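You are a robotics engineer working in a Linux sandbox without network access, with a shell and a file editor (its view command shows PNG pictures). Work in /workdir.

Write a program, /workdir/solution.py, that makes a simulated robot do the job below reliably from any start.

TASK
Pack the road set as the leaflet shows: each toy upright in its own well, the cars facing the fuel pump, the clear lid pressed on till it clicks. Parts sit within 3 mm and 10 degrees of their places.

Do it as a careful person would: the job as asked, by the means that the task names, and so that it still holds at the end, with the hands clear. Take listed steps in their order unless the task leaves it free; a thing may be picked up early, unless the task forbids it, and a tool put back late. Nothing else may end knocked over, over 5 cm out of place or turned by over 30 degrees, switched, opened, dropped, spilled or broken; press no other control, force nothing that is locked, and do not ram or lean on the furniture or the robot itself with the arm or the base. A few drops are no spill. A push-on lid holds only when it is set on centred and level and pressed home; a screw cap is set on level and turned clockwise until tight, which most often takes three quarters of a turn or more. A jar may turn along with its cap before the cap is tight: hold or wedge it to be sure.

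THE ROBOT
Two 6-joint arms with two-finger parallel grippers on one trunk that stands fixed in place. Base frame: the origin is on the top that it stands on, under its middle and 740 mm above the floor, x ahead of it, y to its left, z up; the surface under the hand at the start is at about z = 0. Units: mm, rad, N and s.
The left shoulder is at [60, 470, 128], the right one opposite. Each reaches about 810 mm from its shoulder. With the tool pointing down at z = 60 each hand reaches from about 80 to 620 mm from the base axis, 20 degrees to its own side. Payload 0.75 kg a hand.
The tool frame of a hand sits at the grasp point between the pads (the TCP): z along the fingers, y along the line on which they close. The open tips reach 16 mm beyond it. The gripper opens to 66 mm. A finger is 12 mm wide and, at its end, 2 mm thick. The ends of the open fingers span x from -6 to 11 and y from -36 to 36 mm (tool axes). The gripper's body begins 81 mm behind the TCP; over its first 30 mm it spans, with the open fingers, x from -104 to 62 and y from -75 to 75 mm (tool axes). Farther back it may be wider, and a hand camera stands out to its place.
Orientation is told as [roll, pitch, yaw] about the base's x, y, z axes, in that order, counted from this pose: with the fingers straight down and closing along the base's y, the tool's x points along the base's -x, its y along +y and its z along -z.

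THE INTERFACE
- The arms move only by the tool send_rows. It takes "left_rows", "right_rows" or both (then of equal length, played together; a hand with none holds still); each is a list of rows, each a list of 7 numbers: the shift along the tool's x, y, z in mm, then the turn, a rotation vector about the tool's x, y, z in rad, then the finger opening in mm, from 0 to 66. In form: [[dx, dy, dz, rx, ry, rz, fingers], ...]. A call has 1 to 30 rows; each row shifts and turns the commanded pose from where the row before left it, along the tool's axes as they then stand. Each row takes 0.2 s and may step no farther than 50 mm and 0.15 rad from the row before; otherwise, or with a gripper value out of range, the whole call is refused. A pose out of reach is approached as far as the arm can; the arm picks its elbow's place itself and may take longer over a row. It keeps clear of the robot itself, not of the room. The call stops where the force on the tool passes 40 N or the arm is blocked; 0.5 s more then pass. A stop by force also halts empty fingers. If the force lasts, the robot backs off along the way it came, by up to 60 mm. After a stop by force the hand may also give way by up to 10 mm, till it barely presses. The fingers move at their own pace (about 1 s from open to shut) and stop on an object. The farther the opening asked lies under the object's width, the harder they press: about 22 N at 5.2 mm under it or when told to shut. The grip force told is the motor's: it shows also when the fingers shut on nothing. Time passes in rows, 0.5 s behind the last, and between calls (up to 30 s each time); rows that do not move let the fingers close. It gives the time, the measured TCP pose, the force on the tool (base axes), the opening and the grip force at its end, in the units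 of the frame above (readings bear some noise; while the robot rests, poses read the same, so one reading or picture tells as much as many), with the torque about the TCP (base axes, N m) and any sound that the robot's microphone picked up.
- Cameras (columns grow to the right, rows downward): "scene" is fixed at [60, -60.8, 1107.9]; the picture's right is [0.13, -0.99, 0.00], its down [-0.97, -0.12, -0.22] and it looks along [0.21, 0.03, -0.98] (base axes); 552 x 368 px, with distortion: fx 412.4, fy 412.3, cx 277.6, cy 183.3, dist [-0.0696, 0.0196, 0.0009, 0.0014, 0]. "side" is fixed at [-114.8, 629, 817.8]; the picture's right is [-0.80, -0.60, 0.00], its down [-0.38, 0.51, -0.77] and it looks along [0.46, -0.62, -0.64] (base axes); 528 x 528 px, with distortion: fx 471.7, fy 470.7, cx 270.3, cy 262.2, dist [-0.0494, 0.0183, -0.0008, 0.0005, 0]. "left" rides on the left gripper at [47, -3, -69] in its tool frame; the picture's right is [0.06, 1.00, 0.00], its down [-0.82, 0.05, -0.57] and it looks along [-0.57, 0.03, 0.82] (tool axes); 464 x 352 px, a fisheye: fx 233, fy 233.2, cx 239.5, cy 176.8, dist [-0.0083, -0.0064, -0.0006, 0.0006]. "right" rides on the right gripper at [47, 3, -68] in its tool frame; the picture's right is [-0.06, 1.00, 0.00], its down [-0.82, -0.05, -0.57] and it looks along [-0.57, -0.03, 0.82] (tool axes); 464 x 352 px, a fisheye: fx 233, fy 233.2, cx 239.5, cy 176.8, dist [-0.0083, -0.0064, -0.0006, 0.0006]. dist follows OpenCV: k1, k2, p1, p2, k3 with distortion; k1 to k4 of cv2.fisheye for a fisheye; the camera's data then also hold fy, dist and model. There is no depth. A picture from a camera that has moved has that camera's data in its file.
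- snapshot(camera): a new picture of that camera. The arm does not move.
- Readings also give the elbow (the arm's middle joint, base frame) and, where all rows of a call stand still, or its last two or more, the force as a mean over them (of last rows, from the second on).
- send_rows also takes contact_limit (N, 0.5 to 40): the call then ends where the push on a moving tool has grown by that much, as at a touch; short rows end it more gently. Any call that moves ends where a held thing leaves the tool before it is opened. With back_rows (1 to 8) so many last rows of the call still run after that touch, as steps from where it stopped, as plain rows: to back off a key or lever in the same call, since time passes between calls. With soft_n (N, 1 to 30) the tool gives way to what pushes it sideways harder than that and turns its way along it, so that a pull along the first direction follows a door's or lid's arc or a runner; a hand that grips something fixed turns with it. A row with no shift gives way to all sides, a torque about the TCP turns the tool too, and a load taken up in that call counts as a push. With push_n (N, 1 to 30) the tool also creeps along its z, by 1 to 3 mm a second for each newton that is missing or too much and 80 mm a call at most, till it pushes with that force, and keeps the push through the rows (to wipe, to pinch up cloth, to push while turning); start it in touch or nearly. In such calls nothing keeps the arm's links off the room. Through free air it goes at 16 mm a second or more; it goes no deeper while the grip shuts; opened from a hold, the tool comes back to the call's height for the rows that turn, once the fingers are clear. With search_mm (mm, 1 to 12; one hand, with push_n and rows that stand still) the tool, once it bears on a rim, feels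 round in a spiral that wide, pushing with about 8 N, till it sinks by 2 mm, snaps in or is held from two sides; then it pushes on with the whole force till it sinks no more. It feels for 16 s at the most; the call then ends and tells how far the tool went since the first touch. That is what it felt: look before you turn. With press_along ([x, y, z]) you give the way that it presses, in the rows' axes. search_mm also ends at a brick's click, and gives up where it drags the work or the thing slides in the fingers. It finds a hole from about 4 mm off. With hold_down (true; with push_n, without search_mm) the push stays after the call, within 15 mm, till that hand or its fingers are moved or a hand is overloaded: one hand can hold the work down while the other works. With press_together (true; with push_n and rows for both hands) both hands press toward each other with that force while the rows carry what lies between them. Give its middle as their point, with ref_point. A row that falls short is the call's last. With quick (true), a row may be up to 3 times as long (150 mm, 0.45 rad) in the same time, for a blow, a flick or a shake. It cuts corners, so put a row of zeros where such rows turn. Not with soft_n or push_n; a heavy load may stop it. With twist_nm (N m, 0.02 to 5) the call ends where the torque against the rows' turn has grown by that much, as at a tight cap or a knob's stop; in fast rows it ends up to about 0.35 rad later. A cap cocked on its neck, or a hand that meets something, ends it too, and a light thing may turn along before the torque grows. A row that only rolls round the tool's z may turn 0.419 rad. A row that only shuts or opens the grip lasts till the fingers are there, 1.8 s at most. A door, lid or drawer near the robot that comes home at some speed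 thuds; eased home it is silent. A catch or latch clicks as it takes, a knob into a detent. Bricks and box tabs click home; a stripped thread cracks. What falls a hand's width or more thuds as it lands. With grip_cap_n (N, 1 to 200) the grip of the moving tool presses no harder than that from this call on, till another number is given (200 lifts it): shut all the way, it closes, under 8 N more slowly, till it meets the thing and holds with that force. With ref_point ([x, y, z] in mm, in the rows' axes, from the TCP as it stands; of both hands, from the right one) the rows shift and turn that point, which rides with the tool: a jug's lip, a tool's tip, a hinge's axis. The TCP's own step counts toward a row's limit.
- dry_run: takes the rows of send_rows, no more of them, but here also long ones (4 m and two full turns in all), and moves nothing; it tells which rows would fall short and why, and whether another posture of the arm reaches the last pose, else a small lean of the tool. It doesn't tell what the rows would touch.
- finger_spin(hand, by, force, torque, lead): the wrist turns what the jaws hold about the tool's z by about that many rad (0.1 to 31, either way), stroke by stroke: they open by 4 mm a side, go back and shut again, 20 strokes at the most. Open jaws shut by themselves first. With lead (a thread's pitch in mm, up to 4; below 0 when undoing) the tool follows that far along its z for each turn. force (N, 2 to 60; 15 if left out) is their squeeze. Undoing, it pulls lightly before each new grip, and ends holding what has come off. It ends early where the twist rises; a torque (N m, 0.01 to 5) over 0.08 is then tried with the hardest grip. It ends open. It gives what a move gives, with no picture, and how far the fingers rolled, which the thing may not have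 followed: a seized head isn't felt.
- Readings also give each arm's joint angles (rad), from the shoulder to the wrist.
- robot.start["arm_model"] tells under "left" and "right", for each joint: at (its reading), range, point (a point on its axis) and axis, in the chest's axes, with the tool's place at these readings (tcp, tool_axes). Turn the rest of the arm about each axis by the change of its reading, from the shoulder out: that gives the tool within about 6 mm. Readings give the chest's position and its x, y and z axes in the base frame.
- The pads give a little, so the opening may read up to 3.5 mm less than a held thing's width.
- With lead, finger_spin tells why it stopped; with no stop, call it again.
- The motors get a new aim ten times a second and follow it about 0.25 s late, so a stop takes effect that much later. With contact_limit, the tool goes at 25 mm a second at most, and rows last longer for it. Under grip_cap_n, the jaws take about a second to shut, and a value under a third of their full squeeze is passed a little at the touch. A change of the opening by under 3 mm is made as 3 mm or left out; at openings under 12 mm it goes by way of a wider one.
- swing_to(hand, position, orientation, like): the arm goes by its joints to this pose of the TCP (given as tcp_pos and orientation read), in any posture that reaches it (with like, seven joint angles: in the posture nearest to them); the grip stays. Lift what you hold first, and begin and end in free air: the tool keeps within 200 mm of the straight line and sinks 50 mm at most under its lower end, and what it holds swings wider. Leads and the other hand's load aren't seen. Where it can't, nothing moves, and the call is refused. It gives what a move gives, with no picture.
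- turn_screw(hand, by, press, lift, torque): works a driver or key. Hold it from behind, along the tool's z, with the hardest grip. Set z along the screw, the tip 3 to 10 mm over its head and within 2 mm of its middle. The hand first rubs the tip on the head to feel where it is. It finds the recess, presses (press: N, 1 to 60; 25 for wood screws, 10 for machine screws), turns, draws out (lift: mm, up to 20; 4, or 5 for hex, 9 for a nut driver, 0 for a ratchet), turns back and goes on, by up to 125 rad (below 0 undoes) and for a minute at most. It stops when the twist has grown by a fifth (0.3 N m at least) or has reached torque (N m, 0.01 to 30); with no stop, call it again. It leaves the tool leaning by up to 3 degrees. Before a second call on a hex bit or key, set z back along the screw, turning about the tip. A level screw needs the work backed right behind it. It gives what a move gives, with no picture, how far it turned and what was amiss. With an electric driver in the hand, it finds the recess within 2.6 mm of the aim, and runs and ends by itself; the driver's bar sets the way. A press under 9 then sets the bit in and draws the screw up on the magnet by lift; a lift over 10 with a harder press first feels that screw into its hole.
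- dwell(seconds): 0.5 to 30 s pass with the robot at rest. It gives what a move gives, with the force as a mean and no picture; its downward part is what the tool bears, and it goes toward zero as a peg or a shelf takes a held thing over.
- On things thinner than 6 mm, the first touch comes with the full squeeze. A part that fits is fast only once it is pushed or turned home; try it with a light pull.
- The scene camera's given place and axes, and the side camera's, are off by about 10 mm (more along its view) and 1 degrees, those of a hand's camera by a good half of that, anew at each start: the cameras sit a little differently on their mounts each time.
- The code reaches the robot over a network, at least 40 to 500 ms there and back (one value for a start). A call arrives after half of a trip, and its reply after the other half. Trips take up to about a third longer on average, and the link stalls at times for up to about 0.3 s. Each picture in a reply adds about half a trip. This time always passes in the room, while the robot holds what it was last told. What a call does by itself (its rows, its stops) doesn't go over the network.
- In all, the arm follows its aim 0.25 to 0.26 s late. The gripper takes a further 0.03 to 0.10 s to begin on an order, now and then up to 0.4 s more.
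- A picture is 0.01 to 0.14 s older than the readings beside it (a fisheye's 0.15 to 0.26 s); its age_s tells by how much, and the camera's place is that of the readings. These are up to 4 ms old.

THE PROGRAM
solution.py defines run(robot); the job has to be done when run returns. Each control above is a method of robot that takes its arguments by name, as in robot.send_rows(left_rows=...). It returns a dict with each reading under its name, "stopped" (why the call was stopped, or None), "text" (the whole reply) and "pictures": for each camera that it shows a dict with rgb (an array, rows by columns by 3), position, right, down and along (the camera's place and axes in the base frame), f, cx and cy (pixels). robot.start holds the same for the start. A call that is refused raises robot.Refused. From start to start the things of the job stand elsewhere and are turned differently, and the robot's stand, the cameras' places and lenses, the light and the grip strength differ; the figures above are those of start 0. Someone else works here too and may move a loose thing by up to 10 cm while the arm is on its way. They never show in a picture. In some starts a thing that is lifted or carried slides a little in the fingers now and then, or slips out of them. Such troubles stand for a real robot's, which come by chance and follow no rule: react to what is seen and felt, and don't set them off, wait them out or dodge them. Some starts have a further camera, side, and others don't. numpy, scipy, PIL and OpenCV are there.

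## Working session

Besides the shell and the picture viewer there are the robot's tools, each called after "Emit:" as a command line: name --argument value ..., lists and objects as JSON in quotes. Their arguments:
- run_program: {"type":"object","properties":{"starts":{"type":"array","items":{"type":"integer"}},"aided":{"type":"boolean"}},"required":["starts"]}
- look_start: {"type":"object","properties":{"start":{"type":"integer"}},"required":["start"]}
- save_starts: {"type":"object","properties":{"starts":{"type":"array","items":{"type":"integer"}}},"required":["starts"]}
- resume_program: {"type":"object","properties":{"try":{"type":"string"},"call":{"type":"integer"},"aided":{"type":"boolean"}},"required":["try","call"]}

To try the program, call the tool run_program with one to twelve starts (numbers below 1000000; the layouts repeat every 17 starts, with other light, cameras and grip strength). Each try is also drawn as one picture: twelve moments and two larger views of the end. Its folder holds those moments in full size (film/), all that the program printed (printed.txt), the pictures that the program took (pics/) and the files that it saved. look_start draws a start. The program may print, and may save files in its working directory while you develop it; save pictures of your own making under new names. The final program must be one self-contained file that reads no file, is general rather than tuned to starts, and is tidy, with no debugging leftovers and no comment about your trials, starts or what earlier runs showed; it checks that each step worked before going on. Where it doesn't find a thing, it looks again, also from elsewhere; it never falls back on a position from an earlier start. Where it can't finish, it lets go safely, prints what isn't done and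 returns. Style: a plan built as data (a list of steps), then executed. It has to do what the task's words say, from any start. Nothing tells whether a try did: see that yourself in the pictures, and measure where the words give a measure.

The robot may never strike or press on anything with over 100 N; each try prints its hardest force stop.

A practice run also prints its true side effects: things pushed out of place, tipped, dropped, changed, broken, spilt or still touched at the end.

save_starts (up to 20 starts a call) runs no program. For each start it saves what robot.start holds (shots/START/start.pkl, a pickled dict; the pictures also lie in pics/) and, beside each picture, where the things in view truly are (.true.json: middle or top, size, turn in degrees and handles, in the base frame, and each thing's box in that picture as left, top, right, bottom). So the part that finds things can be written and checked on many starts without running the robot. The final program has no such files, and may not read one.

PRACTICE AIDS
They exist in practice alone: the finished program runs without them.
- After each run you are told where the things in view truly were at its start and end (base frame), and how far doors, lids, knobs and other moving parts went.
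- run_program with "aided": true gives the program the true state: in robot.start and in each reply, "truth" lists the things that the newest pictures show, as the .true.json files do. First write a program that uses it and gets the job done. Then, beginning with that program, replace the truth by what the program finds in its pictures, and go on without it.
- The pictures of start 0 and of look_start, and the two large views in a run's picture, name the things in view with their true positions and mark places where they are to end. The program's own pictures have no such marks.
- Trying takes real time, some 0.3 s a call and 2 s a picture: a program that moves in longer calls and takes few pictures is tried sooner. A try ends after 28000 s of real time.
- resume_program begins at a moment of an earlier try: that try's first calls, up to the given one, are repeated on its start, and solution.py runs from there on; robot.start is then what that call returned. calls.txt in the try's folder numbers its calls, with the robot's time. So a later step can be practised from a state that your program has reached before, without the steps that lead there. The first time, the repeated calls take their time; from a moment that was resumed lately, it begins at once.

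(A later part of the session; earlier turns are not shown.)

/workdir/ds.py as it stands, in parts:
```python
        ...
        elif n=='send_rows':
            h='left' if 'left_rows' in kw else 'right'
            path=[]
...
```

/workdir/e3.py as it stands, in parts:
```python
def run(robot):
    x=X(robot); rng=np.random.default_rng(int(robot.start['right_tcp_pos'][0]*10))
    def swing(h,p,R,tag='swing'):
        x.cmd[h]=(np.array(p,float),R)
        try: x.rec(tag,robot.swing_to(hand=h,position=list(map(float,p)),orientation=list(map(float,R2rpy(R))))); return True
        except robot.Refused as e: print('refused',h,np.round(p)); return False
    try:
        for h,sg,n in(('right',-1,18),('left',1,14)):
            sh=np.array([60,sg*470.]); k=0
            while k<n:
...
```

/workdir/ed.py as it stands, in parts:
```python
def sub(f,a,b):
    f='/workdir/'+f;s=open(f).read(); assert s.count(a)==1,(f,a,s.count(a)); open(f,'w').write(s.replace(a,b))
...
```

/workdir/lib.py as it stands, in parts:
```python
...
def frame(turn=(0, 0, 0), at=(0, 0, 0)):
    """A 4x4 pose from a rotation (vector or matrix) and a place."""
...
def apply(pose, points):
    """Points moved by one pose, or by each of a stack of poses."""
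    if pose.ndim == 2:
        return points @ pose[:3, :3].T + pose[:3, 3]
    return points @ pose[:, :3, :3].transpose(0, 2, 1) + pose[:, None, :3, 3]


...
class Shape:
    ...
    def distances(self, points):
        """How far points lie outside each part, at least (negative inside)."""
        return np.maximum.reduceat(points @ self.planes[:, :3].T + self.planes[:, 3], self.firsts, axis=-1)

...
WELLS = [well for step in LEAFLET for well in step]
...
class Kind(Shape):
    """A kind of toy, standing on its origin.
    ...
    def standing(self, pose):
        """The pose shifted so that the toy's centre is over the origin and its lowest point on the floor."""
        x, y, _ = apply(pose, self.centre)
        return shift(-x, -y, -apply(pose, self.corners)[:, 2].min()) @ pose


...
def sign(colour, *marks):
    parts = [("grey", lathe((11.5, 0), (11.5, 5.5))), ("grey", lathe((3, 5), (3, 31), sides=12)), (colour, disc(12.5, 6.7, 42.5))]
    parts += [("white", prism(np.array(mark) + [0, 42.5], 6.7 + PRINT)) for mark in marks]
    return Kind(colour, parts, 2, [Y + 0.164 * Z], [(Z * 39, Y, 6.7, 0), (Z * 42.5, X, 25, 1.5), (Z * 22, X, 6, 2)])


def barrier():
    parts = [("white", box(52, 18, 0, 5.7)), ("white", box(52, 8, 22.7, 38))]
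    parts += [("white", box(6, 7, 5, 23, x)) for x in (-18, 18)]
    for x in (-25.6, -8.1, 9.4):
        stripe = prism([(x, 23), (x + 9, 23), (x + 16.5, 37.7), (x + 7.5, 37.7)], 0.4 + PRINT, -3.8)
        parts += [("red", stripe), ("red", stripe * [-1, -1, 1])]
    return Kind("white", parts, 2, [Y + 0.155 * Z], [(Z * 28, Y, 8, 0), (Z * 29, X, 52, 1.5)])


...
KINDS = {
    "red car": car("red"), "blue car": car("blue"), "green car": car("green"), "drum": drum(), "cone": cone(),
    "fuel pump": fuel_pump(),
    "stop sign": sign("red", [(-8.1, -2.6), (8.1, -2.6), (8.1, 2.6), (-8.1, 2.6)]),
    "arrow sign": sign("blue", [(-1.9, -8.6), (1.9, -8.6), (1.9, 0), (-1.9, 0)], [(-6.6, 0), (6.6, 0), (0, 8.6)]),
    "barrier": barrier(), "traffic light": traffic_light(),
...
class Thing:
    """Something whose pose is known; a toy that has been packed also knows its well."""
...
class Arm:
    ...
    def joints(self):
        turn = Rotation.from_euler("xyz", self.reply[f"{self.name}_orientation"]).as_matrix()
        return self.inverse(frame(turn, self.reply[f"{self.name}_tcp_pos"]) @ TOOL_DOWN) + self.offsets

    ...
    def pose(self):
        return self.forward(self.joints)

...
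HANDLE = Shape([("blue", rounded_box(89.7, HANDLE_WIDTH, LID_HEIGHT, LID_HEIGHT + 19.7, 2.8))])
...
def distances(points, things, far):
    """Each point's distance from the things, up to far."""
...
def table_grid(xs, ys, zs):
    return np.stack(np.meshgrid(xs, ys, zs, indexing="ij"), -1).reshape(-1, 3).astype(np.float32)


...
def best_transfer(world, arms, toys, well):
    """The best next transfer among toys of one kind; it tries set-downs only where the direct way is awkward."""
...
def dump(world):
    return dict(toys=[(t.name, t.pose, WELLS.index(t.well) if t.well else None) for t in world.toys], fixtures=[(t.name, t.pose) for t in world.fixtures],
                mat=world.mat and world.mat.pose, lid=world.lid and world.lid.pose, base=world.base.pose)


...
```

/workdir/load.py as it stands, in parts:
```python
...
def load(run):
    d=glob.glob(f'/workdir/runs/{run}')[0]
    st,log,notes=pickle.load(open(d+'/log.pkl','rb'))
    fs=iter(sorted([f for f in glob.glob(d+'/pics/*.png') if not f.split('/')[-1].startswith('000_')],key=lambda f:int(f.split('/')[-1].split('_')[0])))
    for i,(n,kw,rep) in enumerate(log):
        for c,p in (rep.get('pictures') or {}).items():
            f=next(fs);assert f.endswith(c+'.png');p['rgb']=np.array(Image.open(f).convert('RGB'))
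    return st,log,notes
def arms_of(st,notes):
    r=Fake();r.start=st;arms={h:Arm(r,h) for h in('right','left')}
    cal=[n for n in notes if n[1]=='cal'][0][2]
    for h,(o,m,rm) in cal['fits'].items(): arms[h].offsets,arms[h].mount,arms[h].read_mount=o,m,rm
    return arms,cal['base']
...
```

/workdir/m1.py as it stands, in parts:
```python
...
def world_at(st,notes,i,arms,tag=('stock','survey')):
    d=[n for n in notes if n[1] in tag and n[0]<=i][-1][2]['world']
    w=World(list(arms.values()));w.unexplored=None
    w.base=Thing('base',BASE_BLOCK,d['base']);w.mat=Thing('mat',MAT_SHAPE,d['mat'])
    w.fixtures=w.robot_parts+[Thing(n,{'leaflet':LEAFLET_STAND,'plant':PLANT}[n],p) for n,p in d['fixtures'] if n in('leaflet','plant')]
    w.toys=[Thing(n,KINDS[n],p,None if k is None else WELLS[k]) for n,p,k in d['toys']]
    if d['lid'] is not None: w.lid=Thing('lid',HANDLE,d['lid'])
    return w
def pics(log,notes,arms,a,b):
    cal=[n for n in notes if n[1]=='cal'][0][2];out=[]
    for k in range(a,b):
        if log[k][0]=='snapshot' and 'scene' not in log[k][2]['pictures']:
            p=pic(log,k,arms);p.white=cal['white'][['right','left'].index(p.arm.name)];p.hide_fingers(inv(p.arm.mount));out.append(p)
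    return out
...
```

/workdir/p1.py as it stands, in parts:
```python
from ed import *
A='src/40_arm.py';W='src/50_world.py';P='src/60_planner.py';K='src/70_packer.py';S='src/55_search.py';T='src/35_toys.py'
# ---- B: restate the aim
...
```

Emit:
run_program --starts '[16,11,2,7]' --aided true

```text
start 16: the program ran to its end; ended at 1599 s after 787 calls; force stops 0; side effects: none; picture: runs/017_start16/film.png
truly, at the start (base frame, mm): road set base middle [354.0, 20.0, 20.0], turned -90.0 degrees; traffic cone middle [480.0, 66.0, 31.0], turned 63.0 degrees; traffic cone middle [374.0, -266.0, 31.0], turned 17.0 degrees; traffic cone middle [490.0, -340.0, 31.0], turned 12.0 degrees; traffic cone middle [486.0, -408.0, 31.0], turned 89.0 degrees; stop sign middle [487.0, -29.0, 37.0], turned 179.0 degrees; arrow sign middle [498.0, -259.0, 37.0], turned -74.0 degrees; road barrier middle [379.0, -219.0, 28.0], turned 6.0 degrees; toy drum middle [336.0, -377.0, 28.0], turned 148.0 degrees; road barrier middle [398.0, -314.0, 28.0], turned -176.0 degrees; toy drum middle [399.0, -352.0, 28.0], turned 4.0 degrees; traffic light middle [443.0, -380.0, 39.0], turned 163.0 degrees; little red car middle [146.0, -276.0, 13.0], turned 111.0 degrees; little blue car middle [257.0, -170.0, 24.0], turned -23.0 degrees; little green car middle [142.0, 0.0, 15.0], turned 27.0 degrees; fuel pump middle [71.0, -180.0, 28.0], turned 18.0 degrees
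truly, at the end (base frame, mm): road set base middle [353.0, 19.0, 20.0], turned -90.0 degrees; traffic cone middle [407.0, 130.0, 35.0], turned 90.0 degrees; traffic cone middle [407.0, -46.0, 35.0], turned 89.0 degrees; traffic cone middle [406.0, -91.0, 35.0], turned 0.0 degrees; traffic cone middle [406.0, 85.0, 35.0], turned 90.0 degrees; stop sign middle [407.0, 40.0, 41.0], turned -90.0 degrees; arrow sign middle [406.0, -4.0, 41.0], turned 89.0 degrees; road barrier middle [353.0, 117.0, 32.0], turned 89.0 degrees; toy drum middle [353.0, 63.0, 32.0], turned 101.0 degrees; road barrier middle [352.0, -79.0, 32.0], turned -90.0 degrees; toy drum middle [353.0, -25.0, 32.0], turned -99.0 degrees; traffic light middle [352.0, 19.0, 43.0], turned 180.0 degrees; little red car middle [298.0, 118.0, 28.0], turned -90.0 degrees; little blue car middle [300.0, 46.0, 28.0], turned -91.0 degrees; little green car middle [298.0, -26.0, 28.0], turned -90.0 degrees; fuel pump middle [299.0, -90.0, 41.0], turned 90.0 degrees
pack toy 3 of the leaflet's step 1: DROP cone at [399. -51.  74.]
pack toy 4 of the leaflet's step 1: DROP cone at [ 404. -100.  106.]
pack toy 4 of the leaflet's step 1: DROP cone at [400. -79.  81.]
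pack toy 4 of the leaflet's step 1: DROP cone at [ 322. -150.   96.]
pack toy 4 of the leaflet's step 1: DROP cone at [408. -89.  57.]
pack toy 4 of the leaflet's step 1: DROP cone at [344. -73. 121.]
pack toy 4 of the leaflet's step 1: the fingers missed the cone
pack toy 1 of the leaflet's step 2: the fingers missed the cone
pack toy 1 of the leaflet's step 3: DROP barrier at [341. 115.  73.]
pack toy 2 of the leaflet's step 3: the traffic light does not sit in its well
pack toy 1 of the leaflet's step 5: the right arm was stopped: stopped in row 17 (right hand): the held thing left the tool; the commanded pose is now the measured one
The set is packed and the lid has clicked home.

start 11: the program ran to its end; ended at 5330 s after 2723 calls; force stops 0; side effects: none; picture: runs/017_start11/film.png
truly, at the start (base frame, mm): road set base middle [354.0, 20.0, 20.0], turned -90.0 degrees; traffic cone middle [489.0, -148.0, 31.0], turned -118.0 degrees; traffic cone middle [445.0, -390.0, 31.0], turned -86.0 degrees; traffic cone middle [436.0, -272.0, 31.0], turned 83.0 degrees; traffic cone middle [428.0, -474.0, 9.0], turned 0.0 degrees; stop sign middle [400.0, -185.0, 37.0], turned 158.0 degrees; arrow sign middle [357.0, -335.0, 37.0], turned 175.0 degrees; road barrier middle [312.0, -174.0, 28.0], turned 54.0 degrees; toy drum middle [376.0, -425.0, 28.0], turned 89.0 degrees; road barrier middle [313.0, -279.0, 28.0], turned 40.0 degrees; toy drum middle [296.0, -344.0, 28.0], turned -125.0 degrees; traffic light middle [429.0, -347.0, 39.0], turned 138.0 degrees; little red car middle [186.0, -367.0, 24.0], turned 17.0 degrees; little blue car middle [268.0, -412.0, 24.0], turned 102.0 degrees; little green car middle [218.0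, -19.0, 24.0], turned -31.0 degrees; fuel pump middle [27.0, -119.0, 28.0], turned -138.0 degrees
truly, at the end (base frame, mm): road set base middle [352.0, 18.0, 20.0], turned -90.0 degrees; traffic cone middle [405.0, -49.0, 35.0], turned -1.0 degrees; traffic cone middle [406.0, 83.0, 35.0], turned -179.0 degrees; traffic cone middle [405.0, 127.0, 35.0], turned -90.0 degrees; traffic cone middle [258.0, -221.0, 31.0], turned 60.0 degrees; stop sign middle [406.0, 41.0, 41.0], turned -90.0 degrees; arrow sign middle [407.0, -4.0, 41.0], turned 90.0 degrees; road barrier middle [352.0, -81.0, 32.0], turned 90.0 degrees; toy drum middle [352.0, -27.0, 32.0], turned -11.0 degrees; road barrier middle [352.0, 115.0, 32.0], turned -91.0 degrees; toy drum middle [353.0, 63.0, 32.0], turned 160.0 degrees; traffic light middle [351.0, 18.0, 43.0], turned 89.0 degrees; little red car middle [298.0, 117.0, 28.0], turned -90.0 degrees; little blue car middle [298.0, 43.0, 28.0], turned -90.0 degrees; little green car middle [298.0, -29.0, 28.0], turned -90.0 degrees; fuel pump middle [298.0, -92.0, 41.0], turned 90.0 degrees
pack toy 2 of the leaflet's step 1: DROP cone at [412.  78.  98.]
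pack toy 2 of the leaflet's step 1: DROP cone at [305.  62. 118.]
pack toy 3 of the leaflet's step 1: DROP cone at [398. -51. 120.]
pack toy 3 of the leaflet's step 1: DROP cone at [412.  -2.  99.]
pack toy 4 of the leaflet's step 1: DROP cone at [ 403. -100.   89.]
pack toy 4 of the leaflet's step 1: DROP cone at [ 396. -105.  118.]
pack toy 4 of the leaflet's step 1: the cone is not where it was
pack toy 4 of the leaflet's step 1: DROP cone at [370. -30.  60.]
press the lid on: DROP lid at [353.  22. 126.]
press the lid on: the cone would not go into its well
press the lid on: the cone would not go into its well
press the lid on: the drum did not get to its well
press the lid on: the drum did not get to its well
press the lid on: the drum did not get to its well
press the lid on: the drum did not get to its well
press the lid on: the drum did not get to its well
Not done: press the lid on
Toys not packed: cone, drum

start 2: the program ran to its end; ended at 3272 s after 1614 calls; force stops 0; side effects: none; picture: runs/017_start2/film.png
truly, at the start (base frame, mm): road set base middle [354.0, 20.0, 20.0], turned -90.0 degrees; traffic cone middle [485.0, 36.0, 31.0], turned -22.0 degrees; traffic cone middle [481.0, -321.0, 31.0], turned -172.0 degrees; traffic cone middle [377.0, -325.0, 31.0], turned 8.0 degrees; traffic cone middle [348.0, -428.0, 31.0], turned 79.0 degrees; stop sign middle [378.0, -200.0, 37.0], turned -120.0 degrees; arrow sign middle [490.0, -372.0, 37.0], turned -16.0 degrees; road barrier middle [484.0, -102.0, 28.0], turned -120.0 degrees; toy drum middle [493.0, -263.0, 28.0], turned -1.0 degrees; road barrier middle [350.0, -375.0, 28.0], turned -3.0 degrees; toy drum middle [425.0, -383.0, 28.0], turned 99.0 degrees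; traffic light middle [343.0, -281.0, 39.0], turned -180.0 degrees; little red car middle [207.0, -332.0, 24.0], turned 4.0 degrees; little blue car middle [216.0, -96.0, 24.0], turned -170.0 degrees; little green car middle [110.0, 54.0, 15.0], turned 90.0 degrees; fuel pump middle [226.0, -222.0, 37.0], turned 87.0 degrees
truly, at the end (base frame, mm): road set base middle [355.0, 17.0, 20.0], turned -92.0 degrees; traffic cone middle [412.0, 125.0, 35.0], turned 180.0 degrees; traffic cone middle [407.0, -52.0, 35.0], turned -1.0 degrees; traffic cone middle [219.0, 121.0, 31.0], turned 1.0 degrees; traffic cone middle [406.0, -94.0, 35.0], turned 88.0 degrees; stop sign middle [410.0, 37.0, 41.0], turned -91.0 degrees; arrow sign middle [408.0, -8.0, 41.0], turned 88.0 degrees; road barrier middle [359.0, 115.0, 32.0], turned -92.0 degrees; toy drum middle [493.0, -263.0, 28.0], turned -1.0 degrees; road barrier middle [361.0, -82.0, 27.0], turned 88.0 degrees; toy drum middle [425.0, -383.0, 28.0], turned 99.0 degrees; traffic light middle [355.0, 16.0, 43.0], turned 88.0 degrees; little red car middle [207.0, -332.0, 24.0], turned 4.0 degrees; little blue car middle [216.0, -96.0, 24.0], turned -170.0 degrees; little green car middle [110.0, 54.0, 15.0], turned 90.0 degrees; fuel pump middle [226.0, -222.0, 37.0], turned 87.0 degrees
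he leaflet's step 4: the fingers missed the barrier
pack toy 2 of the leaflet's step 4: the fingers missed the barrier
pack toy 2 of the leaflet's step 4: the fingers missed the barrier
pack toy 2 of the leaflet's step 4: the fingers missed the barrier
pack toy 2 of the leaflet's step 4: the fingers missed the barrier
pack toy 2 of the leaflet's step 4: the fingers missed the barrier
pack toy 2 of the leaflet's step 4: the barrier is not where it was
pack toy 1 of the leaflet's step 5: the fingers missed the barrier
pack toy 1 of the leaflet's step 5: the fingers missed the barrier
pack toy 1 of the leaflet's step 5: the fingers missed the barrier
pack toy 1 of the leaflet's step 5: the fingers missed the barrier
pack toy 1 of the leaflet's step 5: a move is out of the arm's reach
pack toy 1 of the leaflet's step 5: the fingers missed the barrier
pack toy 2 of the leaflet's step 5: the fingers missed the barrier
pack toy 2 of the leaflet's step 5: a move is out of the arm's reach
pack toy 2 of the leaflet's step 5: the fingers missed the barrier
pack toy 2 of the leaflet's step 5: the fingers missed the barrier
pack toy 2 of the leaflet's step 5: the fingers missed the barrier
pack toy 2 of the leaflet's step 5: the fingers missed the barrier
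pack toy 3 of the leaflet's step 5: the fingers missed the barrier
pack toy 3 of the leaflet's step 5: the fingers missed the barrier
pack toy 3 of the leaflet's step 5: the fingers missed the barrier
pack toy 3 of the leaflet's step 5: the fingers missed the barrier
pack toy 3 of the leaflet's step 5: the fingers missed the barrier
pack toy 3 of the leaflet's step 5: the fingers missed the barrier
pack toy 4 of the leaflet's step 5: a move is out of the arm's reach
pack toy 4 of the leaflet's step 5: the fingers missed the barrier
pack toy 4 of the leaflet's step 5: the fingers missed the barrier
pack toy 4 of the leaflet's step 5: a move is out of the arm's reach
pack toy 4 of the leaflet's step 5: the fingers missed the barrier
pack toy 4 of the leaflet's step 5: the fingers missed the barrier
check that each toy sits in its well: a move is out of the arm's reach
check that each toy sits in its well: a move is out of the arm's reach
check that each toy sits in its well: the fingers missed the barrier
check that each toy sits in its well: the fingers missed the barrier
Not done: check that each toy sits in its well; press the lid on
Toys not packed: cone, barrier, drum, drum, red car, blue car, green car, fuel pump

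start 7: the program ran to its end; ended at 1089 s after 551 calls; force stops 0; side effects: rd sign1 is still touched; picture: runs/017_start7/film.png
truly, at the start (base frame, mm): road set base middle [354.0, 20.0, 20.0], turned -90.0 degrees; traffic cone middle [478.0, -119.0, 31.0], turned -157.0 degrees; traffic cone middle [430.0, -273.0, 31.0], turned 107.0 degrees; traffic cone middle [366.0, -418.0, 31.0], turned -126.0 degrees; traffic cone middle [465.0, -474.0, 9.0], turned 14.0 degrees; stop sign middle [429.0, -182.0, 37.0], turned -131.0 degrees; arrow sign middle [497.0, -299.0, 37.0], turned 80.0 degrees; road barrier middle [318.0, -160.0, 28.0], turned -147.0 degrees; toy drum middle [328.0, -247.0, 28.0], turned 16.0 degrees; road barrier middle [318.0, -340.0, 28.0], turned -73.0 degrees; toy drum middle [421.0, -367.0, 28.0], turned 7.0 degrees; traffic light middle [497.0, -395.0, 39.0], turned -79.0 degrees; little red car middle [223.0, -356.0, 24.0], turned -3.0 degrees; little blue car middle [246.0, -229.0, 24.0], turned -141.0 degrees; little green car middle [219.0, 161.0, 24.0], turned 128.0 degrees; fuel pump middle [88.0, -212.0, 28.0], turned -136.0 degrees
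truly, at the end (base frame, mm): road set base middle [353.0, 20.0, 20.0], turned -90.0 degrees; traffic cone middle [139.0, 60.0, 9.0], turned 179.0 degrees; traffic cone middle [407.0, 88.0, 35.0], turned -90.0 degrees; traffic cone middle [408.0, -45.0, 35.0], turned 90.0 degrees; traffic cone middle [409.0, -90.0, 35.0], turned -90.0 degrees; stop sign middle [423.0, -211.0, 80.0], turned 179.0 degrees; arrow sign middle [497.0, -299.0, 37.0], turned 80.0 degrees; road barrier middle [318.0, -160.0, 28.0], turned -147.0 degrees; toy drum middle [328.0, -247.0, 28.0], turned 16.0 degrees; road barrier middle [318.0, -340.0, 28.0], turned -73.0 degrees; toy drum middle [421.0, -367.0, 28.0], turned 7.0 degrees; traffic light middle [497.0, -395.0, 39.0], turned -79.0 degrees; little red car middle [223.0, -356.0, 24.0], turned -3.0 degrees; little blue car middle [246.0, -229.0, 24.0], turned -141.0 degrees; little green car middle [219.0, 161.0, 24.0], turned 128.0 degrees; fuel pump middle [88.0, -212.0, 28.0], turned -136.0 degrees
the leaflet's step 5: there is no room to set the stop sign down
pack toy 1 of the leaflet's step 5: there is no room to set the stop sign down
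pack toy 1 of the leaflet's step 5: there is no room to set the stop sign down
pack toy 1 of the leaflet's step 5: there is no room to set the stop sign down
pack toy 2 of the leaflet's step 5: there is no room to set the stop sign down
pack toy 2 of the leaflet's step 5: there is no room to set the stop sign down
pack toy 2 of the leaflet's step 5: there is no room to set the stop sign down
pack toy 2 of the leaflet's step 5: there is no room to set the stop sign down
pack toy 2 of the leaflet's step 5: there is no room to set the stop sign down
pack toy 2 of the leaflet's step 5: there is no room to set the stop sign down
pack toy 3 of the leaflet's step 5: there is no room to set the stop sign down
pack toy 3 of the leaflet's step 5: there is no room to set the stop sign down
pack toy 3 of the leaflet's step 5: there is no room to set the stop sign down
pack toy 3 of the leaflet's step 5: there is no room to set the stop sign down
pack toy 3 of the leaflet's step 5: there is no room to set the stop sign down
pack toy 3 of the leaflet's step 5: there is no room to set the stop sign down
pack toy 4 of the leaflet's step 5: there is no room to set the stop sign down
pack toy 4 of the leaflet's step 5: there is no room to set the stop sign down
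pack toy 4 of the leaflet's step 5: there is no room to set the stop sign down
pack toy 4 of the leaflet's step 5: there is no room to set the stop sign down
pack toy 4 of the leaflet's step 5: there is no room to set the stop sign down
pack toy 4 of the leaflet's step 5: there is no room to set the stop sign down
check that each toy sits in its well: there is no room to set the stop sign down
check that each toy sits in its well: there is no room to set the stop sign down
check that each toy sits in its well: there is no room to set the stop sign down
check that each toy sits in its well: there is no room to set the stop sign down
Not done: check that each toy sits in its well; press the lid on
Toys not packed: cone, stop sign, arrow sign, barrier, barrier, traffic light, drum, drum, red car, blue car, green car, fuel pump
take the hands away: there is no room to set the stop sign down
take the hands away: there is no room to set the stop sign down
take the hands away: there is no room to set the stop sign down
take the hands away: there is no room to set the stop sign down
```

```bash
cd /workdir; export OMP_NUM_THREADS=1; python su.py '017_start16' | cut -c1-150; python su.py '017_start7' -v | cut -c1-150 | head -40
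```

```text
runs/017_start16 transfers 28 staged 3
  134 cone r ro-7
     149 !! DROP cone at [399. -51.  74.]
  189 cone r ro-22
     203 !! DROP cone at [ 404. -100.  106.]
  217 cone r ro22
     231 !! DROP cone at [400. -79.  81.]
  245 cone r ro60 STAGE
     255 !! DROP cone at [ 322. -150.   96.]
  269 cone r ro-0
     285 !! DROP cone at [408. -89.  57.]
  306 cone r ro-0
     316 !! DROP cone at [344. -73. 121.]
  326 cone r ro-13 RESCUE12
     332 !! the fingers missed the cone
  344 cone r ro-2 RESCUE12
     350 !! the fingers missed the cone
  362 cone r ro17 RESCUE12
  430 barrier r ro-30
     446 !! DROP barrier at [341. 115.  73.]
  485 traffic r ro-7 [0.5 -0.5 3.6|0 0 -0] IN
     505 !! the traffic light does not sit in its well
  574 red car r ro-0 STAGE
     583 !! the right arm was stopped: stopped in row 17 (right hand): the held thing left the tool; t
     722 stock min traffic light:0.33 cone:0.55 drum:0.55 missing []
     765 stock min traffic light:0.56 drum:0.60 fuel pump:0.60 missing []
  765 lid l ro10 h h [0.5 0.8 0.1|0 -0 -0] press:snap
runs/017_start7 transfers 21 staged 1
  96 cone r ro37
     110 !! DROP cone at [409. 117.  78.]
  125 cone l ro-0
     135 !! DROP cone at [398. 119. 117.]
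  149 cone l ro0 RESCUE12
     155 !! the fingers missed the cone
  163 cone l ro-0 RESCUE12
     169 !! the fingers missed the cone
  178 cone l ro0 RESCUE12
     185 !! the left arm was stopped: stopped in row 3 (left hand): the held thing left the tool; the 
  199 cone l ro-3 RESCUE12
     207 !! DROP cone at [413.  89.  89.]
  221 cone l ro-7 RESCUE12
  248 cone r ro30
     253 !! the cone is not where it was
  263 cone r ro-30 [-0.1 0.9 3.4|-0 -1 0] IN
  282 cone r ro-0 [0.6 -0.2 3.6|0 -1 0] IN
  300 cone r ro60 STAGE
  315 cone r ro-0 [0.7 -2.9 6.4|-2 -0 0] IN
  334 stop si r ro-22
     346 !! DROP stop sign at [388.  32. 105.]
  361 stop si l ro-5 RESCUE12
     370 !! DROP stop sign at [479.  91.  96.]
  380 stop si l ro12 RESCUE12
     390 !! DROP stop sign at [378.  23. 104.]
  417 stop si r ro10 RESCUE12
  446 stop si r ro6 RESCUE12
  473 stop si r ro-0 RESCUE12
  496 stop si r ro0 RESCUE12
  522 stop si r ro-0 RESCUE12
  544 stop si r ro0 RESCUE12
     551 !! there is no room to set the stop sign down
     551 !! there is no room to set the stop sign down
     551 !! there is no room to set the stop sign down
     551 !! there is no room to set the stop sign down
     551 !! there is no room to set the stop sign down
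     551 !! there is no room to set the stop sign down
     551 !! there is no room to set the stop sign down
     551 !! there is no room to set the stop sign down
```

```bash
cd /workdir && export OMP_NUM_THREADS=1; python su.py '017_start2' | cut -c1-150 | head -45; python su.py '017_start11' | cut -c1-130 | head -48
```

```text
runs/017_start2 transfers 68 staged 4
  96 cone l ro-15
     109 !! DROP cone at [394. 123.  86.]
  162 cone r ro-0
     177 !! DROP cone at [397. -60.  65.]
  210 cone r ro-0
     224 !! DROP cone at [229. -35. 123.]
  291 cone r ro-0
     304 !! DROP cone at [ 396. -100.   78.]
  390 cone r ro-0 RESCUE12
     399 !! the fingers missed the cone
  411 cone r ro0 RESCUE12
     422 !! the right arm was stopped: stopped in row 3 (right hand): the held thing left the tool; th
  436 cone r ro30 [-1.2 3.4 11.6|0 1 -0] [-3.0 3.6 11.5|0 1 -0] [-3.3 1.9 11.5|1 1 0]
     467 !! the cone would not go into its well
  497 cone r ro-0
     511 !! DROP cone at [ 381. -116.  116.]
  540 stop si r ro-22
     550 !! DROP stop sign at [395.  31. 128.]
  565 stop si l ro-52 [0.1 0.4 1.8|0 0 -1] IN
     583 !! the stop sign does not sit in its well
  672 barrier r ro-0
     686 !! DROP barrier at [340. -76.  73.]
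  709 barrier r ro-22
     716 !! the fingers missed the barrier
  721 barrier r ro-17 RESCUE12
     727 !! the fingers missed the barrier
  740 barrier r ro-6 RESCUE12
     748 !! the fingers missed the barrier
  760 barrier r ro-2 RESCUE12
     766 !! the fingers missed the barrier
  778 barrier r ro-1 RESCUE12
     784 !! the fingers missed the barrier
  792 barrier r ro1 RESCUE12
     798 !! the fingers missed the barrier
  810 barrier r ro2 RESCUE12
     817 !! the fingers missed the barrier
  829 barrier r ro13 RESCUE12
     835 !! the fingers missed the barrier
  847 barrier r ro13 RESCUE12
     853 !! the fingers missed the barrier
  865 barrier r ro-32 RESCUE12
     871 !! the fingers missed the barrier
  883 barrier l ro-28 RESCUE12
     891 !! the fingers missed the barrier
runs/017_start11 transfers 81 staged 6
     survey missing ['fuel pump']
  291 cone r ro30
     304 !! DROP cone at [412.  78.  98.]
  496 cone l ro-0
     508 !! DROP cone at [305.  62. 118.]
  541 cone r ro7
     553 !! DROP cone at [398. -51. 120.]
  567 cone r ro-14 RESCUE12
     576 !! DROP cone at [412.  -2.  99.]
  642 cone r ro-0
     655 !! DROP cone at [ 403. -100.   89.]
  669 cone r ro-9 RESCUE12
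  711 cone r ro-0
     722 !! DROP cone at [ 396. -105.  118.]
  746 cone r ro-0 RESCUE12
  772 cone r ro-3 RESCUE12
     775 !! the cone is not where it was
  785 cone r ro3 STAGE
     793 !! DROP cone at [370. -30.  60.]
     1077 stock min traffic light:0.59 drum:0.61 cone:0.63 missing []
     1119 stock min traffic light:0.57 drum:0.65 cone:0.65 missing []
  1119 lid l ro-10 h
     1132 !! DROP lid at [353.  22. 126.]
     1146 stock min traffic light:-0.03 drum:0.04 drum:0.10 missing ['drum', 'drum', 'cone', 'traffic light']
  1325 lid l ro-10
  1360 cone l ro-0 [1.7 2.8 14.0|0 -2 -0] [-0.7 2.4 12.8|0 -0 -0] [-0.0 1.3 12.0|0 -0 1]
     1393 !! the cone would not go into its well
  1430 cone l ro30 [-0.0 1.1 14.1|0 -0 0] [4.4 1.4 13.9|1 -1 -0] [3.7 1.2 11.9|1 -1 -0]
     1463 !! the cone would not go into its well
  1540 cone r ro-0 RESCUE12
  1561 cone r ro0 RESCUE12
  1586 cone r ro-0 RESCUE12
  1611 cone r ro-0 RESCUE12
  1634 cone r ro0 RESCUE12
  1659 cone r ro0 RESCUE12
  1686 cone r ro-0 RESCUE12
  1712 cone r ro-0 RESCUE12
     1738 !! the drum did not get to its well
  1790 cone r ro-0 RESCUE12
  1815 cone r ro-0 RESCUE12
  1841 cone r ro-0 RESCUE12
  1867 cone r ro0 RESCUE12
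  1894 cone r ro-0 RESCUE12
  1920 cone r ro-0 RESCUE12
  1946 cone r ro-0 RESCUE12
  1972 cone r ro-0 RESCUE12
     1994 !! the drum did not get to its well
```

```bash
cd /workdir && export OMP_NUM_THREADS=1; cat > n1.py <<'E'
from load import *
import sys
TN={'cone':'traffic cone','barrier':'road barrier','drum':'toy drum','red car':'little red car','blue car':'little blue car','green car':'little green car'}
def f(v): return '('+','.join(f'{x:.0f}' for x in v)+')'
def truth(log,i,name,c):
    for j in range(min(i,len(log)-1),-1,-1):
        T=[t for t in log[j][2].get('truth',[]) if t['name']==TN.get(name,name)]
        if T:
            t=min(T,key=lambda t:np.linalg.norm(np.array(t['centre'])-c));return f"T{f(t['centre'])} t{t['tilt']} y{t['yaw']:.0f}"
def est(name,p):
    k=KINDS.get(name,HANDLE);return apply(p,k.centre),f"{f(apply(p,k.centre))} t{np.degrees(np.arccos(np.clip(p[2,2],-1,1))):.0f}"
if __name__=='__main__':
  run,a,b=sys.argv[1],int(sys.argv[2]),int(sys.argv[3]);only=sys.argv[4:]
  st,log,notes=pickle.load(open(f'runs/{run}/log.pkl','rb'))
  for i,t,d in notes:
    if not a<=i<=b: continue
    if t=='stock':
        s=[]
        for n,p,w in d['world']['toys']:
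            if w is None and(n in only or abs(p[0,3]-354)<100 and abs(p[1,3]-20)<155): c,e=est(n,p);s.append(f'{n} {e} {truth(log,i-1,n,c)}')
        print(i,'stock',s,'missing',d['missing'],[(round(m,2),n,f(p)) for m,n,p in d.get('hints',[]) if n in d['missing']][:3])
    elif t in('held','track'):
        if d['name'] in only and not(d.get('packed') and d['merit']>0.4): c,e=est(d['name'],d['pose']);print(i,t,d['name'],e,f"m{d['merit']:.2f}",'packed'*bool(d.get('packed')),truth(log,i-1,d['name'],c))
    elif t=='trouble': print(i,'!!',d['text'][:70])
    elif t=='plan': print(i,'PLAN',d['name'],d['arm'],f"w{d['width']:.1f} c{d['cost']:.1f}",'R' if 'rescue' in d else 'W' if d['well'] else 'S','tool',f(d['tool'][:3,3]),'y',d['tool'][:3,1].round(1))
    elif t=='grip': print(i,f"grip {d['width']:.1f} want {d['want']:.1f}")
    elif t=='at': print(i,'at',f(d['want'][:3,3]),'miss',d['miss'][:3].round(1))
E
python n1.py 017_start7 390 551 'stop sign'; python n1.py 017_start7 135 250 cone
```

```text
390 !! DROP stop sign at [378.  23. 104.]
404 stock [] missing ['stop sign'] [(np.float64(0.33), 'stop sign', '(390,26,38)'), (np.float64(0.33), 'stop sign', '(398,34,62)'), (np.float64(0.3), 'stop sign', '(370,34,62)')]
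417 stock ['stop sign (395,41,25) t110 T(390,36,36) t89 y-78'] missing [] []
417 PLAN stop sign right w5.5 c3.2 R tool (387,55,52) y [-0.4  0.8  0.3]
423 track stop sign (392,38,25) t110 m0.57  T(390,36,36) t89 y-78
425 at (385,53,52) miss [-1.4  3.3 -4.4]
426 grip 7.8 want 5.5
432 held stop sign (138,-80,28) t99 m0.24  T(142,-82,30) t89 y-86
446 track stop sign (142,-62,9) t99 m0.74  T(144,-63,8) t100 y-104
446 stock ['stop sign (142,-62,9) t99 T(144,-63,8) t100 y-104'] missing [] []
446 PLAN stop sign right w5.6 c1.7 R tool (139,-65,24) y [0.3 0.9 0.3]
450 track stop sign (142,-60,9) t99 m0.77  T(144,-63,8) t100 y-104
452 at (138,-63,24) miss [ 0.6 -1.8  0.4]
453 grip 4.5 want 5.6
459 held stop sign (141,-81,29) t100 m0.55  T(144,-84,29) t100 y28
473 track stop sign (141,-81,9) t99 m0.74  T(143,-83,8) t100 y28
473 stock ['stop sign (141,-81,9) t99 T(143,-83,8) t100 y28'] missing [] []
473 PLAN stop sign right w54.8 c1.2 R tool (141,-78,25) y [-0.5  0.9 -0.2]
477 track stop sign (140,-80,9) t99 m0.84  T(143,-83,8) t100 y28
479 at (141,-77,25) miss [-0.3  1.  -0.8]
480 grip 54.2 want 54.8
486 held stop sign (420,-211,35) t99 m0.68  T(422,-212,36) t100 y59
496 track stop sign (419,-212,17) t99 m0.71  T(422,-211,17) t100 y60
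496 stock ['stop sign (419,-212,17) t99 T(422,-211,17) t100 y60'] missing [] []
496 PLAN stop sign right w54.8 c1.5 R tool (418,-209,33) y [-0.8  0.5 -0.2]
499 track stop sign (420,-211,17) t99 m0.72  T(422,-211,17) t100 y60
501 at (418,-208,32) miss [0.3 0.1 1.3]
502 grip 54.0 want 54.8
508 held stop sign (419,-211,36) t99 m0.72  T(421,-211,36) t100 y150
522 track stop sign (419,-210,17) t99 m0.64  T(422,-209,17) t100 y150
522 stock ['stop sign (419,-210,17) t99 T(422,-209,17) t100 y150'] missing [] []
522 PLAN stop sign right w54.8 c1.6 R tool (422,-215,32) y [0.5 0.9 0.2]
525 track stop sign (420,-210,16) t99 m0.75  T(422,-209,17) t100 y150
527 at (423,-215,32) miss [-1.4 -0.7  0.1]
528 grip 54.0 want 54.8
534 held stop sign (420,-210,36) t100 m0.73  T(421,-210,38) t100 y180
544 track stop sign (420,-212,18) t99 m0.75  T(421,-211,17) t100 y180
544 stock ['stop sign (420,-212,18) t99 T(421,-211,17) t100 y180'] missing [] []
544 PLAN stop sign right w54.8 c1.1 R tool (425,-214,34) y [-0.   1.   0.2]
547 track stop sign (419,-211,17) t99 m0.75  T(421,-211,17) t100 y180
549 at (424,-213,33) miss [ 0.6 -0.5  1.7]
550 grip 54.2 want 54.8
551 !! there is no room to set the stop sign down
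551 !! there is no room to set the stop sign down
551 !! there is no room to set the stop sign down
551 !! there is no room to set the stop sign down
551 !! there is no room to set the stop sign down
551 !! there is no room to set the stop sign down
551 !! there is no room to set the stop sign down
551 !! there is no room to set the stop sign down
551 !! there is no room to set the stop sign down
551 !! there is no room to set the stop sign down
551 !! there is no room to set the stop sign down
551 !! there is no room to set the stop sign down
551 !! there is no room to set the stop sign down
551 !! there is no room to set the stop sign down
551 !! there is no room to set the stop sign down
551 !! there is no room to set the stop sign down
551 !! there is no room to set the stop sign down
551 !! there is no room to set the stop sign down
551 !! there is no room to set the stop sign down
551 !! there is no room to set the stop sign down
551 !! there is no room to set the stop sign down
551 !! there is no room to set the stop sign down
551 !! there is no room to set the stop sign down
551 !! there is no room to set the stop sign down
551 !! there is no room to set the stop sign down
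551 !! there is no room to set the stop sign down
551 !! there is no room to set the stop sign down
551 !! there is no room to set the stop sign down
551 !! there is no room to set the stop sign down
551 !! there is no room to set the stop sign down
551 !! there is no room to set the stop sign down
551 !! there is no room to set the stop sign down
551 !! there is no room to set the stop sign down
551 !! there is no room to set the stop sign down
551 !! there is no room to set the stop sign down
551 !! there is no room to set the stop sign down
551 !! there is no room to set the stop sign down
551 !! there is no room to set the stop sign down
551 !! there is no room to set the stop sign down
551 !! there is no room to set the stop sign down
551 !! there is no room to set the stop sign down
551 !! there is no room to set the stop sign down
551 !! there is no room to set the stop sign down
551 !! there is no room to set the stop sign down
551 !! there is no room to set the stop sign down
551 !! there is no room to set the stop sign down
551 !! there is no room to set the stop sign down
551 !! there is no room to set the stop sign down
551 !! there is no room to set the stop sign down
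551 !! there is no room to set the stop sign down
551 !! there is no room to set the stop sign down
551 !! there is no room to set the stop sign down
551 !! there is no room to set the stop sign down
551 !! there is no room to set the stop sign down
551 !! there is no room to set the stop sign down
551 !! there is no room to set the stop sign down
551 !! there is no room to set the stop sign down
551 !! there is no room to set the stop sign down
551 !! there is no room to set the stop sign down
551 !! there is no room to set the stop sign down
551 !! there is no room to set the stop sign down
551 !! there is no room to set the stop sign down
551 !! there is no room to set the stop sign down
551 !! there is no room to set the stop sign down
551 !! there is no room to set the stop sign down
551 !! there is no room to set the stop sign down
551 !! there is no room to set the stop sign down
551 !! there is no room to set the stop sign down
551 !! there is no room to set the stop sign down
551 !! there is no room to set the stop sign down
551 !! there is no room to set the stop sign down
135 !! DROP cone at [398. 119. 117.]
149 stock ['cone (428,-274,32) t0 T(430,-273,31) t0 y107', 'cone (364,-418,33) t0 T(366,-418,31) t0 y-126', 'cone (464,-475,9) t102 T(465,-474,9) t102 y14', 'cone (392,123,22) t105 T(414,137,41) t45 y-63'] missing [] []
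149 PLAN cone left w26.0 c2.5 R tool (406,124,50) y [ 0.4 -0.9 -0.1]
152 track cone (393,114,22) t105 m0.35  T(414,137,41) t45 y-63
154 at (404,123,50) miss [ 0.2 -0.6 -0.4]
155 grip 15.0 want 26.0
155 !! the fingers missed the cone
163 track cone (397,119,22) t105 m0.30  T(424,133,35) t60 y-79
163 stock ['cone (428,-274,32) t0 T(430,-273,31) t0 y107', 'cone (364,-418,33) t0 T(366,-418,31) t0 y-126', 'cone (464,-475,9) t102 T(465,-474,9) t102 y14', 'cone (397,119,22) t105 T(424,133,35) t60 y-79'] missing [] []
163 PLAN cone left w26.0 c2.5 R tool (411,134,50) y [-0.8  0.6  0.1]
166 track cone (403,117,22) t105 m0.50  T(424,133,35) t60 y-79
168 at (410,136,50) miss [ 2.5 -2.  -8.9]
169 grip 0.0 want 26.0
169 !! the fingers missed the cone
178 track cone (410,117,22) t105 m0.39  T(420,141,31) t74 y-55
178 stock ['cone (428,-274,32) t0 T(430,-273,31) t0 y107', 'cone (364,-418,33) t0 T(366,-418,31) t0 y-126', 'cone (464,-475,9) t102 T(465,-474,9) t102 y14', 'cone (410,117,22) t105 T(420,141,31) t74 y-55'] missing [] []
178 PLAN cone left w26.0 c2.5 R tool (410,131,50) y [ 1.   0.2 -0.1]
181 track cone (408,116,22) t105 m0.51  T(420,141,31) t74 y-55
183 at (409,129,50) miss [-1.2 -1.2  0.2]
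184 grip 25.8 want 26.0
185 !! the left arm was stopped: stopped in row 3 (left hand): the held thing
199 stock ['cone (428,-274,32) t0 T(430,-273,31) t0 y107', 'cone (364,-418,33) t0 T(366,-418,31) t0 y-126', 'cone (464,-475,9) t102 T(465,-474,9) t102 y14', 'cone (392,88,23) t102 T(417,98,31) t75 y-129'] missing [] []
199 PLAN cone left w26.0 c2.4 R tool (414,87,47) y [ 0.  1. -0.]
202 track cone (391,89,23) t102 m0.46  T(417,98,31) t75 y-129
204 at (413,89,47) miss [-0.4  0.7 -0.2]
205 grip 24.2 want 26.0
207 !! DROP cone at [413.  89.  89.]
221 stock ['cone (428,-274,32) t0 T(430,-273,31) t0 y107', 'cone (364,-418,33) t0 T(366,-418,31) t0 y-126', 'cone (464,-475,9) t102 T(465,-474,9) t102 y14', 'cone (418,87,29) t83 T(421,87,32) t70 y-177'] missing [] []
221 PLAN cone left w26.0 c2.8 R tool (391,83,51) y [-0.  -1.  -0.2]
225 track cone (420,89,29) t83 m0.63  T(421,87,32) t70 y-177
227 at (394,82,50) miss [-0.2 -0.1 -1. ]
228 grip 25.2 want 26.0
234 held cone (140,61,28) t102 m0.58  T(140,59,33) t91 y-96
248 track cone (137,62,9) t102 m0.67  T(139,60,9) t102 y179
248 stock ['cone (428,-274,32) t0 T(430,-273,31) t0 y107', 'cone (364,-418,33) t0 T(366,-418,31) t0 y-126', 'cone (464,-475,9) t102 T(465,-474,9) t102 y14', 'cone (137,62,9) t102 T(139,60,9) t102 y179'] missing [] []
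248 PLAN cone right w14.6 c5.6 W tool (403,85,51) y [-0.9  0.5  0. ]
```

```bash
cd /workdir && export OMP_NUM_THREADS=1; cat > q1.py <<'E'
from m1 import *
import time
st,log,notes=pickle.load(open('runs/015_start14/log.pkl','rb'));arms,base=arms_of(st,notes);A=list(arms.values())
def stable(kind):
    pts=[];ws=[]
    g=table_grid(*(np.arange(a+.4,b,1.0) for a,b in zip(kind.corners.min(0),kind.corners.max(0))));com=g[kind.distances(g).min(1)<0].mean(0)
    H=ConvexHull(kind.corners);out=[]
    for eq in np.unique(H.equations.round(3),axis=0):
        foot=com-eq[:3]*(com@eq[:3]+eq[3]);m=np.sort(H.equations[:,:3]@foot+H.equations[:,3])
        V=kind.corners[abs(kind.corners@eq[:3]+eq[3])<0.1];R=Rotation.align_vectors([-Z],[eq[:3]])[0].as_matrix()
        try: h2=ConvexHull((V@R.T)[:,:2])
        except Exception: continue
        margin=-(h2.equations[:,:2]@(R@com)[:2]+h2.equations[:,2]).max();tip=np.degrees(np.arctan2(margin,-(com@eq[:3]+eq[3])))
        if tip>1 and not any((a[:3,:3]@eq[:3])@o[0]>0.97 for o in out for a in kind.alike): out.append((eq[:3],tip,kind.standing(frame(R))))
    return out
if __name__=='__main__':
  names=sys.argv[1:] or [n for n in KINDS if n not in('blue car','green car','arrow sign')]
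  for name in names:
    kind=KINDS[name]
    for down,tip,rest in stable(kind):
        res=[]
        for well in [w for w in WELLS if w.toy==name][:2]:
          for place,yaw in(((300,-260,9),0.4),((200,-40,9),2.2),((400,-330,9),4)):
            w=world_at(st,notes,[n[0] for n in notes if n[1]=='survey'][0],arms)
            w.toys=[Thing(x.toy,KINDS[x.toy],w.base.pose@x.seat,x) for x in WELLS if x is not well]
            toy=Thing(name,kind,frame(Z*yaw,place)@rest);w.toys.append(toy)
            t=best_transfer(w,A,[toy],well);res.append('--' if t is None else f"{t.cost:.0f}{'W' if t.well else 's'}")
        print(name,down.round(2),f'tip{tip:.0f}',*res,flush=True)
E
(python q1.py 'red car' drum cone 'fuel pump' > /tmp/a.txt & python q1.py 'stop sign' barrier 'traffic light' > /tmp/b.txt; wait); cat /tmp/a.txt /tmp/b.txt
```

```text
red car [-1.  0. -0.] tip4 8W 10s 10s
red car [-0.94 -0.    0.34] tip16 13s 29s 14s
red car [-0.   -0.99  0.12] tip15 13s 19s 13s
red car [-0. -0. -1.] tip44 5W 4W 5W
red car [-0. -0.  1.] tip26 22s 22s 22s
red car [-0.    0.99  0.12] tip15 13s 12s 19s
red car [0.47 0.   0.88] tip3 27s 27s 27s
red car [ 1. -0.  0.] tip3 10s 10s 10s
drum [-0.99 -0.13 -0.  ] tip7 12W 11s 9W 11W 10s 9W
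drum [-0.99  0.13 -0.  ] tip7 9W 9W 12W 8W 9W 11W
drum [-0.  0. -1.] tip34 4W 4W 4W 4W 4W 4W
drum [-0. -0.  1.] tip33 16s 16s 16s 15s 15s 15s
cone [-0.98 -0.    0.21] tip39 13s 14s 13s 12W 14s 13s
cone [-0. -0. -1.] tip43 7s 4W 7s 6W 4W 6W
cone [ 0. -0.  1.] tip8 -- -- -- -- -- --
fuel pump [-1.    0.    0.05] tip34 8W 8W 8W
fuel pump [ 0.   -1.    0.05] tip53 9W 11W 9W
fuel pump [-0. -0. -1.] tip22 4W 4W 4W
fuel pump [-0.  0.  1.] tip5 16s 16s 16s
stop sign [-1.   -0.   -0.02] tip9 8W 9W 8W
stop sign [-0.02 -0.99  0.16] tip1 -- -- --
stop sign [ 0.  0. -1.] tip24 5W 4W 5W
barrier [-1. -0. -0.] tip15 8W 10s 10s 7W 8W 8W
barrier [ 0.   -0.99  0.15] tip61 -- -- -- -- -- --
barrier [-0. -0. -1.] tip28 6W 4W 6W 4W 4W 4W
barrier [-0. -0.  1.] tip11 -- -- -- -- -- --
traffic light [-1.   -0.    0.06] tip45 8W 10W 8W
traffic light [-0. -0. -1.] tip19 4W 4W 4W
traffic light [-0. -0.  1.] tip15 16s 16s 16s
```

```bash
cd /workdir && export OMP_NUM_THREADS=1; cat > p3.py <<'E'
from ed import *
T='src/35_toys.py'
sub(T,'''    return Kind(colour, parts, 2, [Y + 0.164 * Z], [(Z * 39, Y, 6.7, 0), (Z * 42.5, X, 25, 1.5), (Z * 22, X, 6, 2)])''',
'''    by_the_rim = [(Z * 42.5 + Y * y, X, 25, 1.5 + abs(y) / 2) for y in (-2.2, 0, 2.2)]
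    return Kind(colour, parts, 2, [Y + 0.164 * Z], [(Z * 39, Y, 6.7, 0), *by_the_rim, (Z * 22, X, 6, 2)])''')
sub(T,'''    return Kind("white", parts, 2, [Y + 0.155 * Z], [(Z * 28, Y, 8, 0), (Z * 29, X, 52, 1.5)])''',
'''    by_the_ends = [(Z * 29 + Y * y, X, 52, 1.5 + abs(y) / 2) for y in (-2.5, 0, 2.5)]
    return Kind("white", parts, 2, [Y + 0.155 * Z], [(Z * 28, Y, 8, 0), *by_the_ends])''')
E
python p3.py; ./build.sh lib.py dev.py; (python q1.py 'stop sign' > /tmp/a.txt & python q1.py barrier > /tmp/b.txt; wait); cat /tmp/a.txt /tmp/b.txt
cat > dc.py <<'E'
# dc.py RUNS out.pkl: cases of toys found anew after a drop
from m1 import *
from n1 import TN
cases=[]
for run in sorted(glob.glob('runs/'+sys.argv[1])):
    run=run[5:];st,log,notes=load(run);arms,base=arms_of(st,notes);last=None;seen=[]
    for i,t,d in notes:
        if t=='plan': name=d['name']
        if t=='trouble' and name!='lid' and any(k in d['text'] for k in('DROP','left the tool','missed')): last=(i,name)
        if t=='stock' and last:
            j,nm=last;last=None
            P=pics(log,notes,arms,j,i)
            if not P: continue
            w=world_at(st,notes,i,arms)
            T=[t for p in P for t in log[p.index][2].get('truth',[]) if t['name']==TN.get(nm,nm)]
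            T={tuple(t['centre']):t for t in T}.values()
            before=world_at(st,notes,j,arms)
            place=[l[2] for l in log[:j] if 'right_tcp_pos' in l[2]][-1];h='left' if 'left_rows' in log[j-1][1] else 'right';c=np.array(place[h+'_tcp_pos'])
            T=[t for t in T if not any(x.well and x.name==nm and np.linalg.norm(x.centre-t['centre'])<6 and t['tilt']<5 for x in w.toys)]
            if not T: continue
            t=min(T,key=lambda t:np.linalg.norm((t['centre']-c)[:2]))
            if np.linalg.norm((t['centre']-c)[:2])>130 or any(np.linalg.norm(np.array(t['centre'])-s)<2 for s in seen): continue
            seen.append(np.array(t['centre']))
            keep=[(x.name,x.pose,WELLS.index(x.well) if x.well else None) for x in w.toys if x.well or x.name!=nm or np.linalg.norm(x.centre-t['centre'])>55]
            cases.append(dict(run=run,i=i,name=nm,truth=t,toys=keep,pics=[(p.index) for p in P],j=j))
            print(run,i,nm,t['centre'],t['tilt'])
pickle.dump(cases,open(sys.argv[2],'wb'))
E
python dc.py '01[457]*' drops17.pkl | wc -l
```

```text
stop sign [-1.   -0.   -0.02] tip9 8W 9W 8W
stop sign [-0.02 -0.99  0.16] tip1 14s 18s 14s
stop sign [ 0.  0. -1.] tip24 5W 4W 5W
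barrier [-1. -0. -0.] tip15 8W 10s 10s 7W 8W 8W
barrier [ 0.   -0.99  0.15] tip61 14s 20s 14s 12W 19s 12W
barrier [-0. -0. -1.] tip28 6W 4W 6W 4W 4W 4W
barrier [-0. -0.  1.] tip11 23s 23s 23s 23s 23s 23s
39
```

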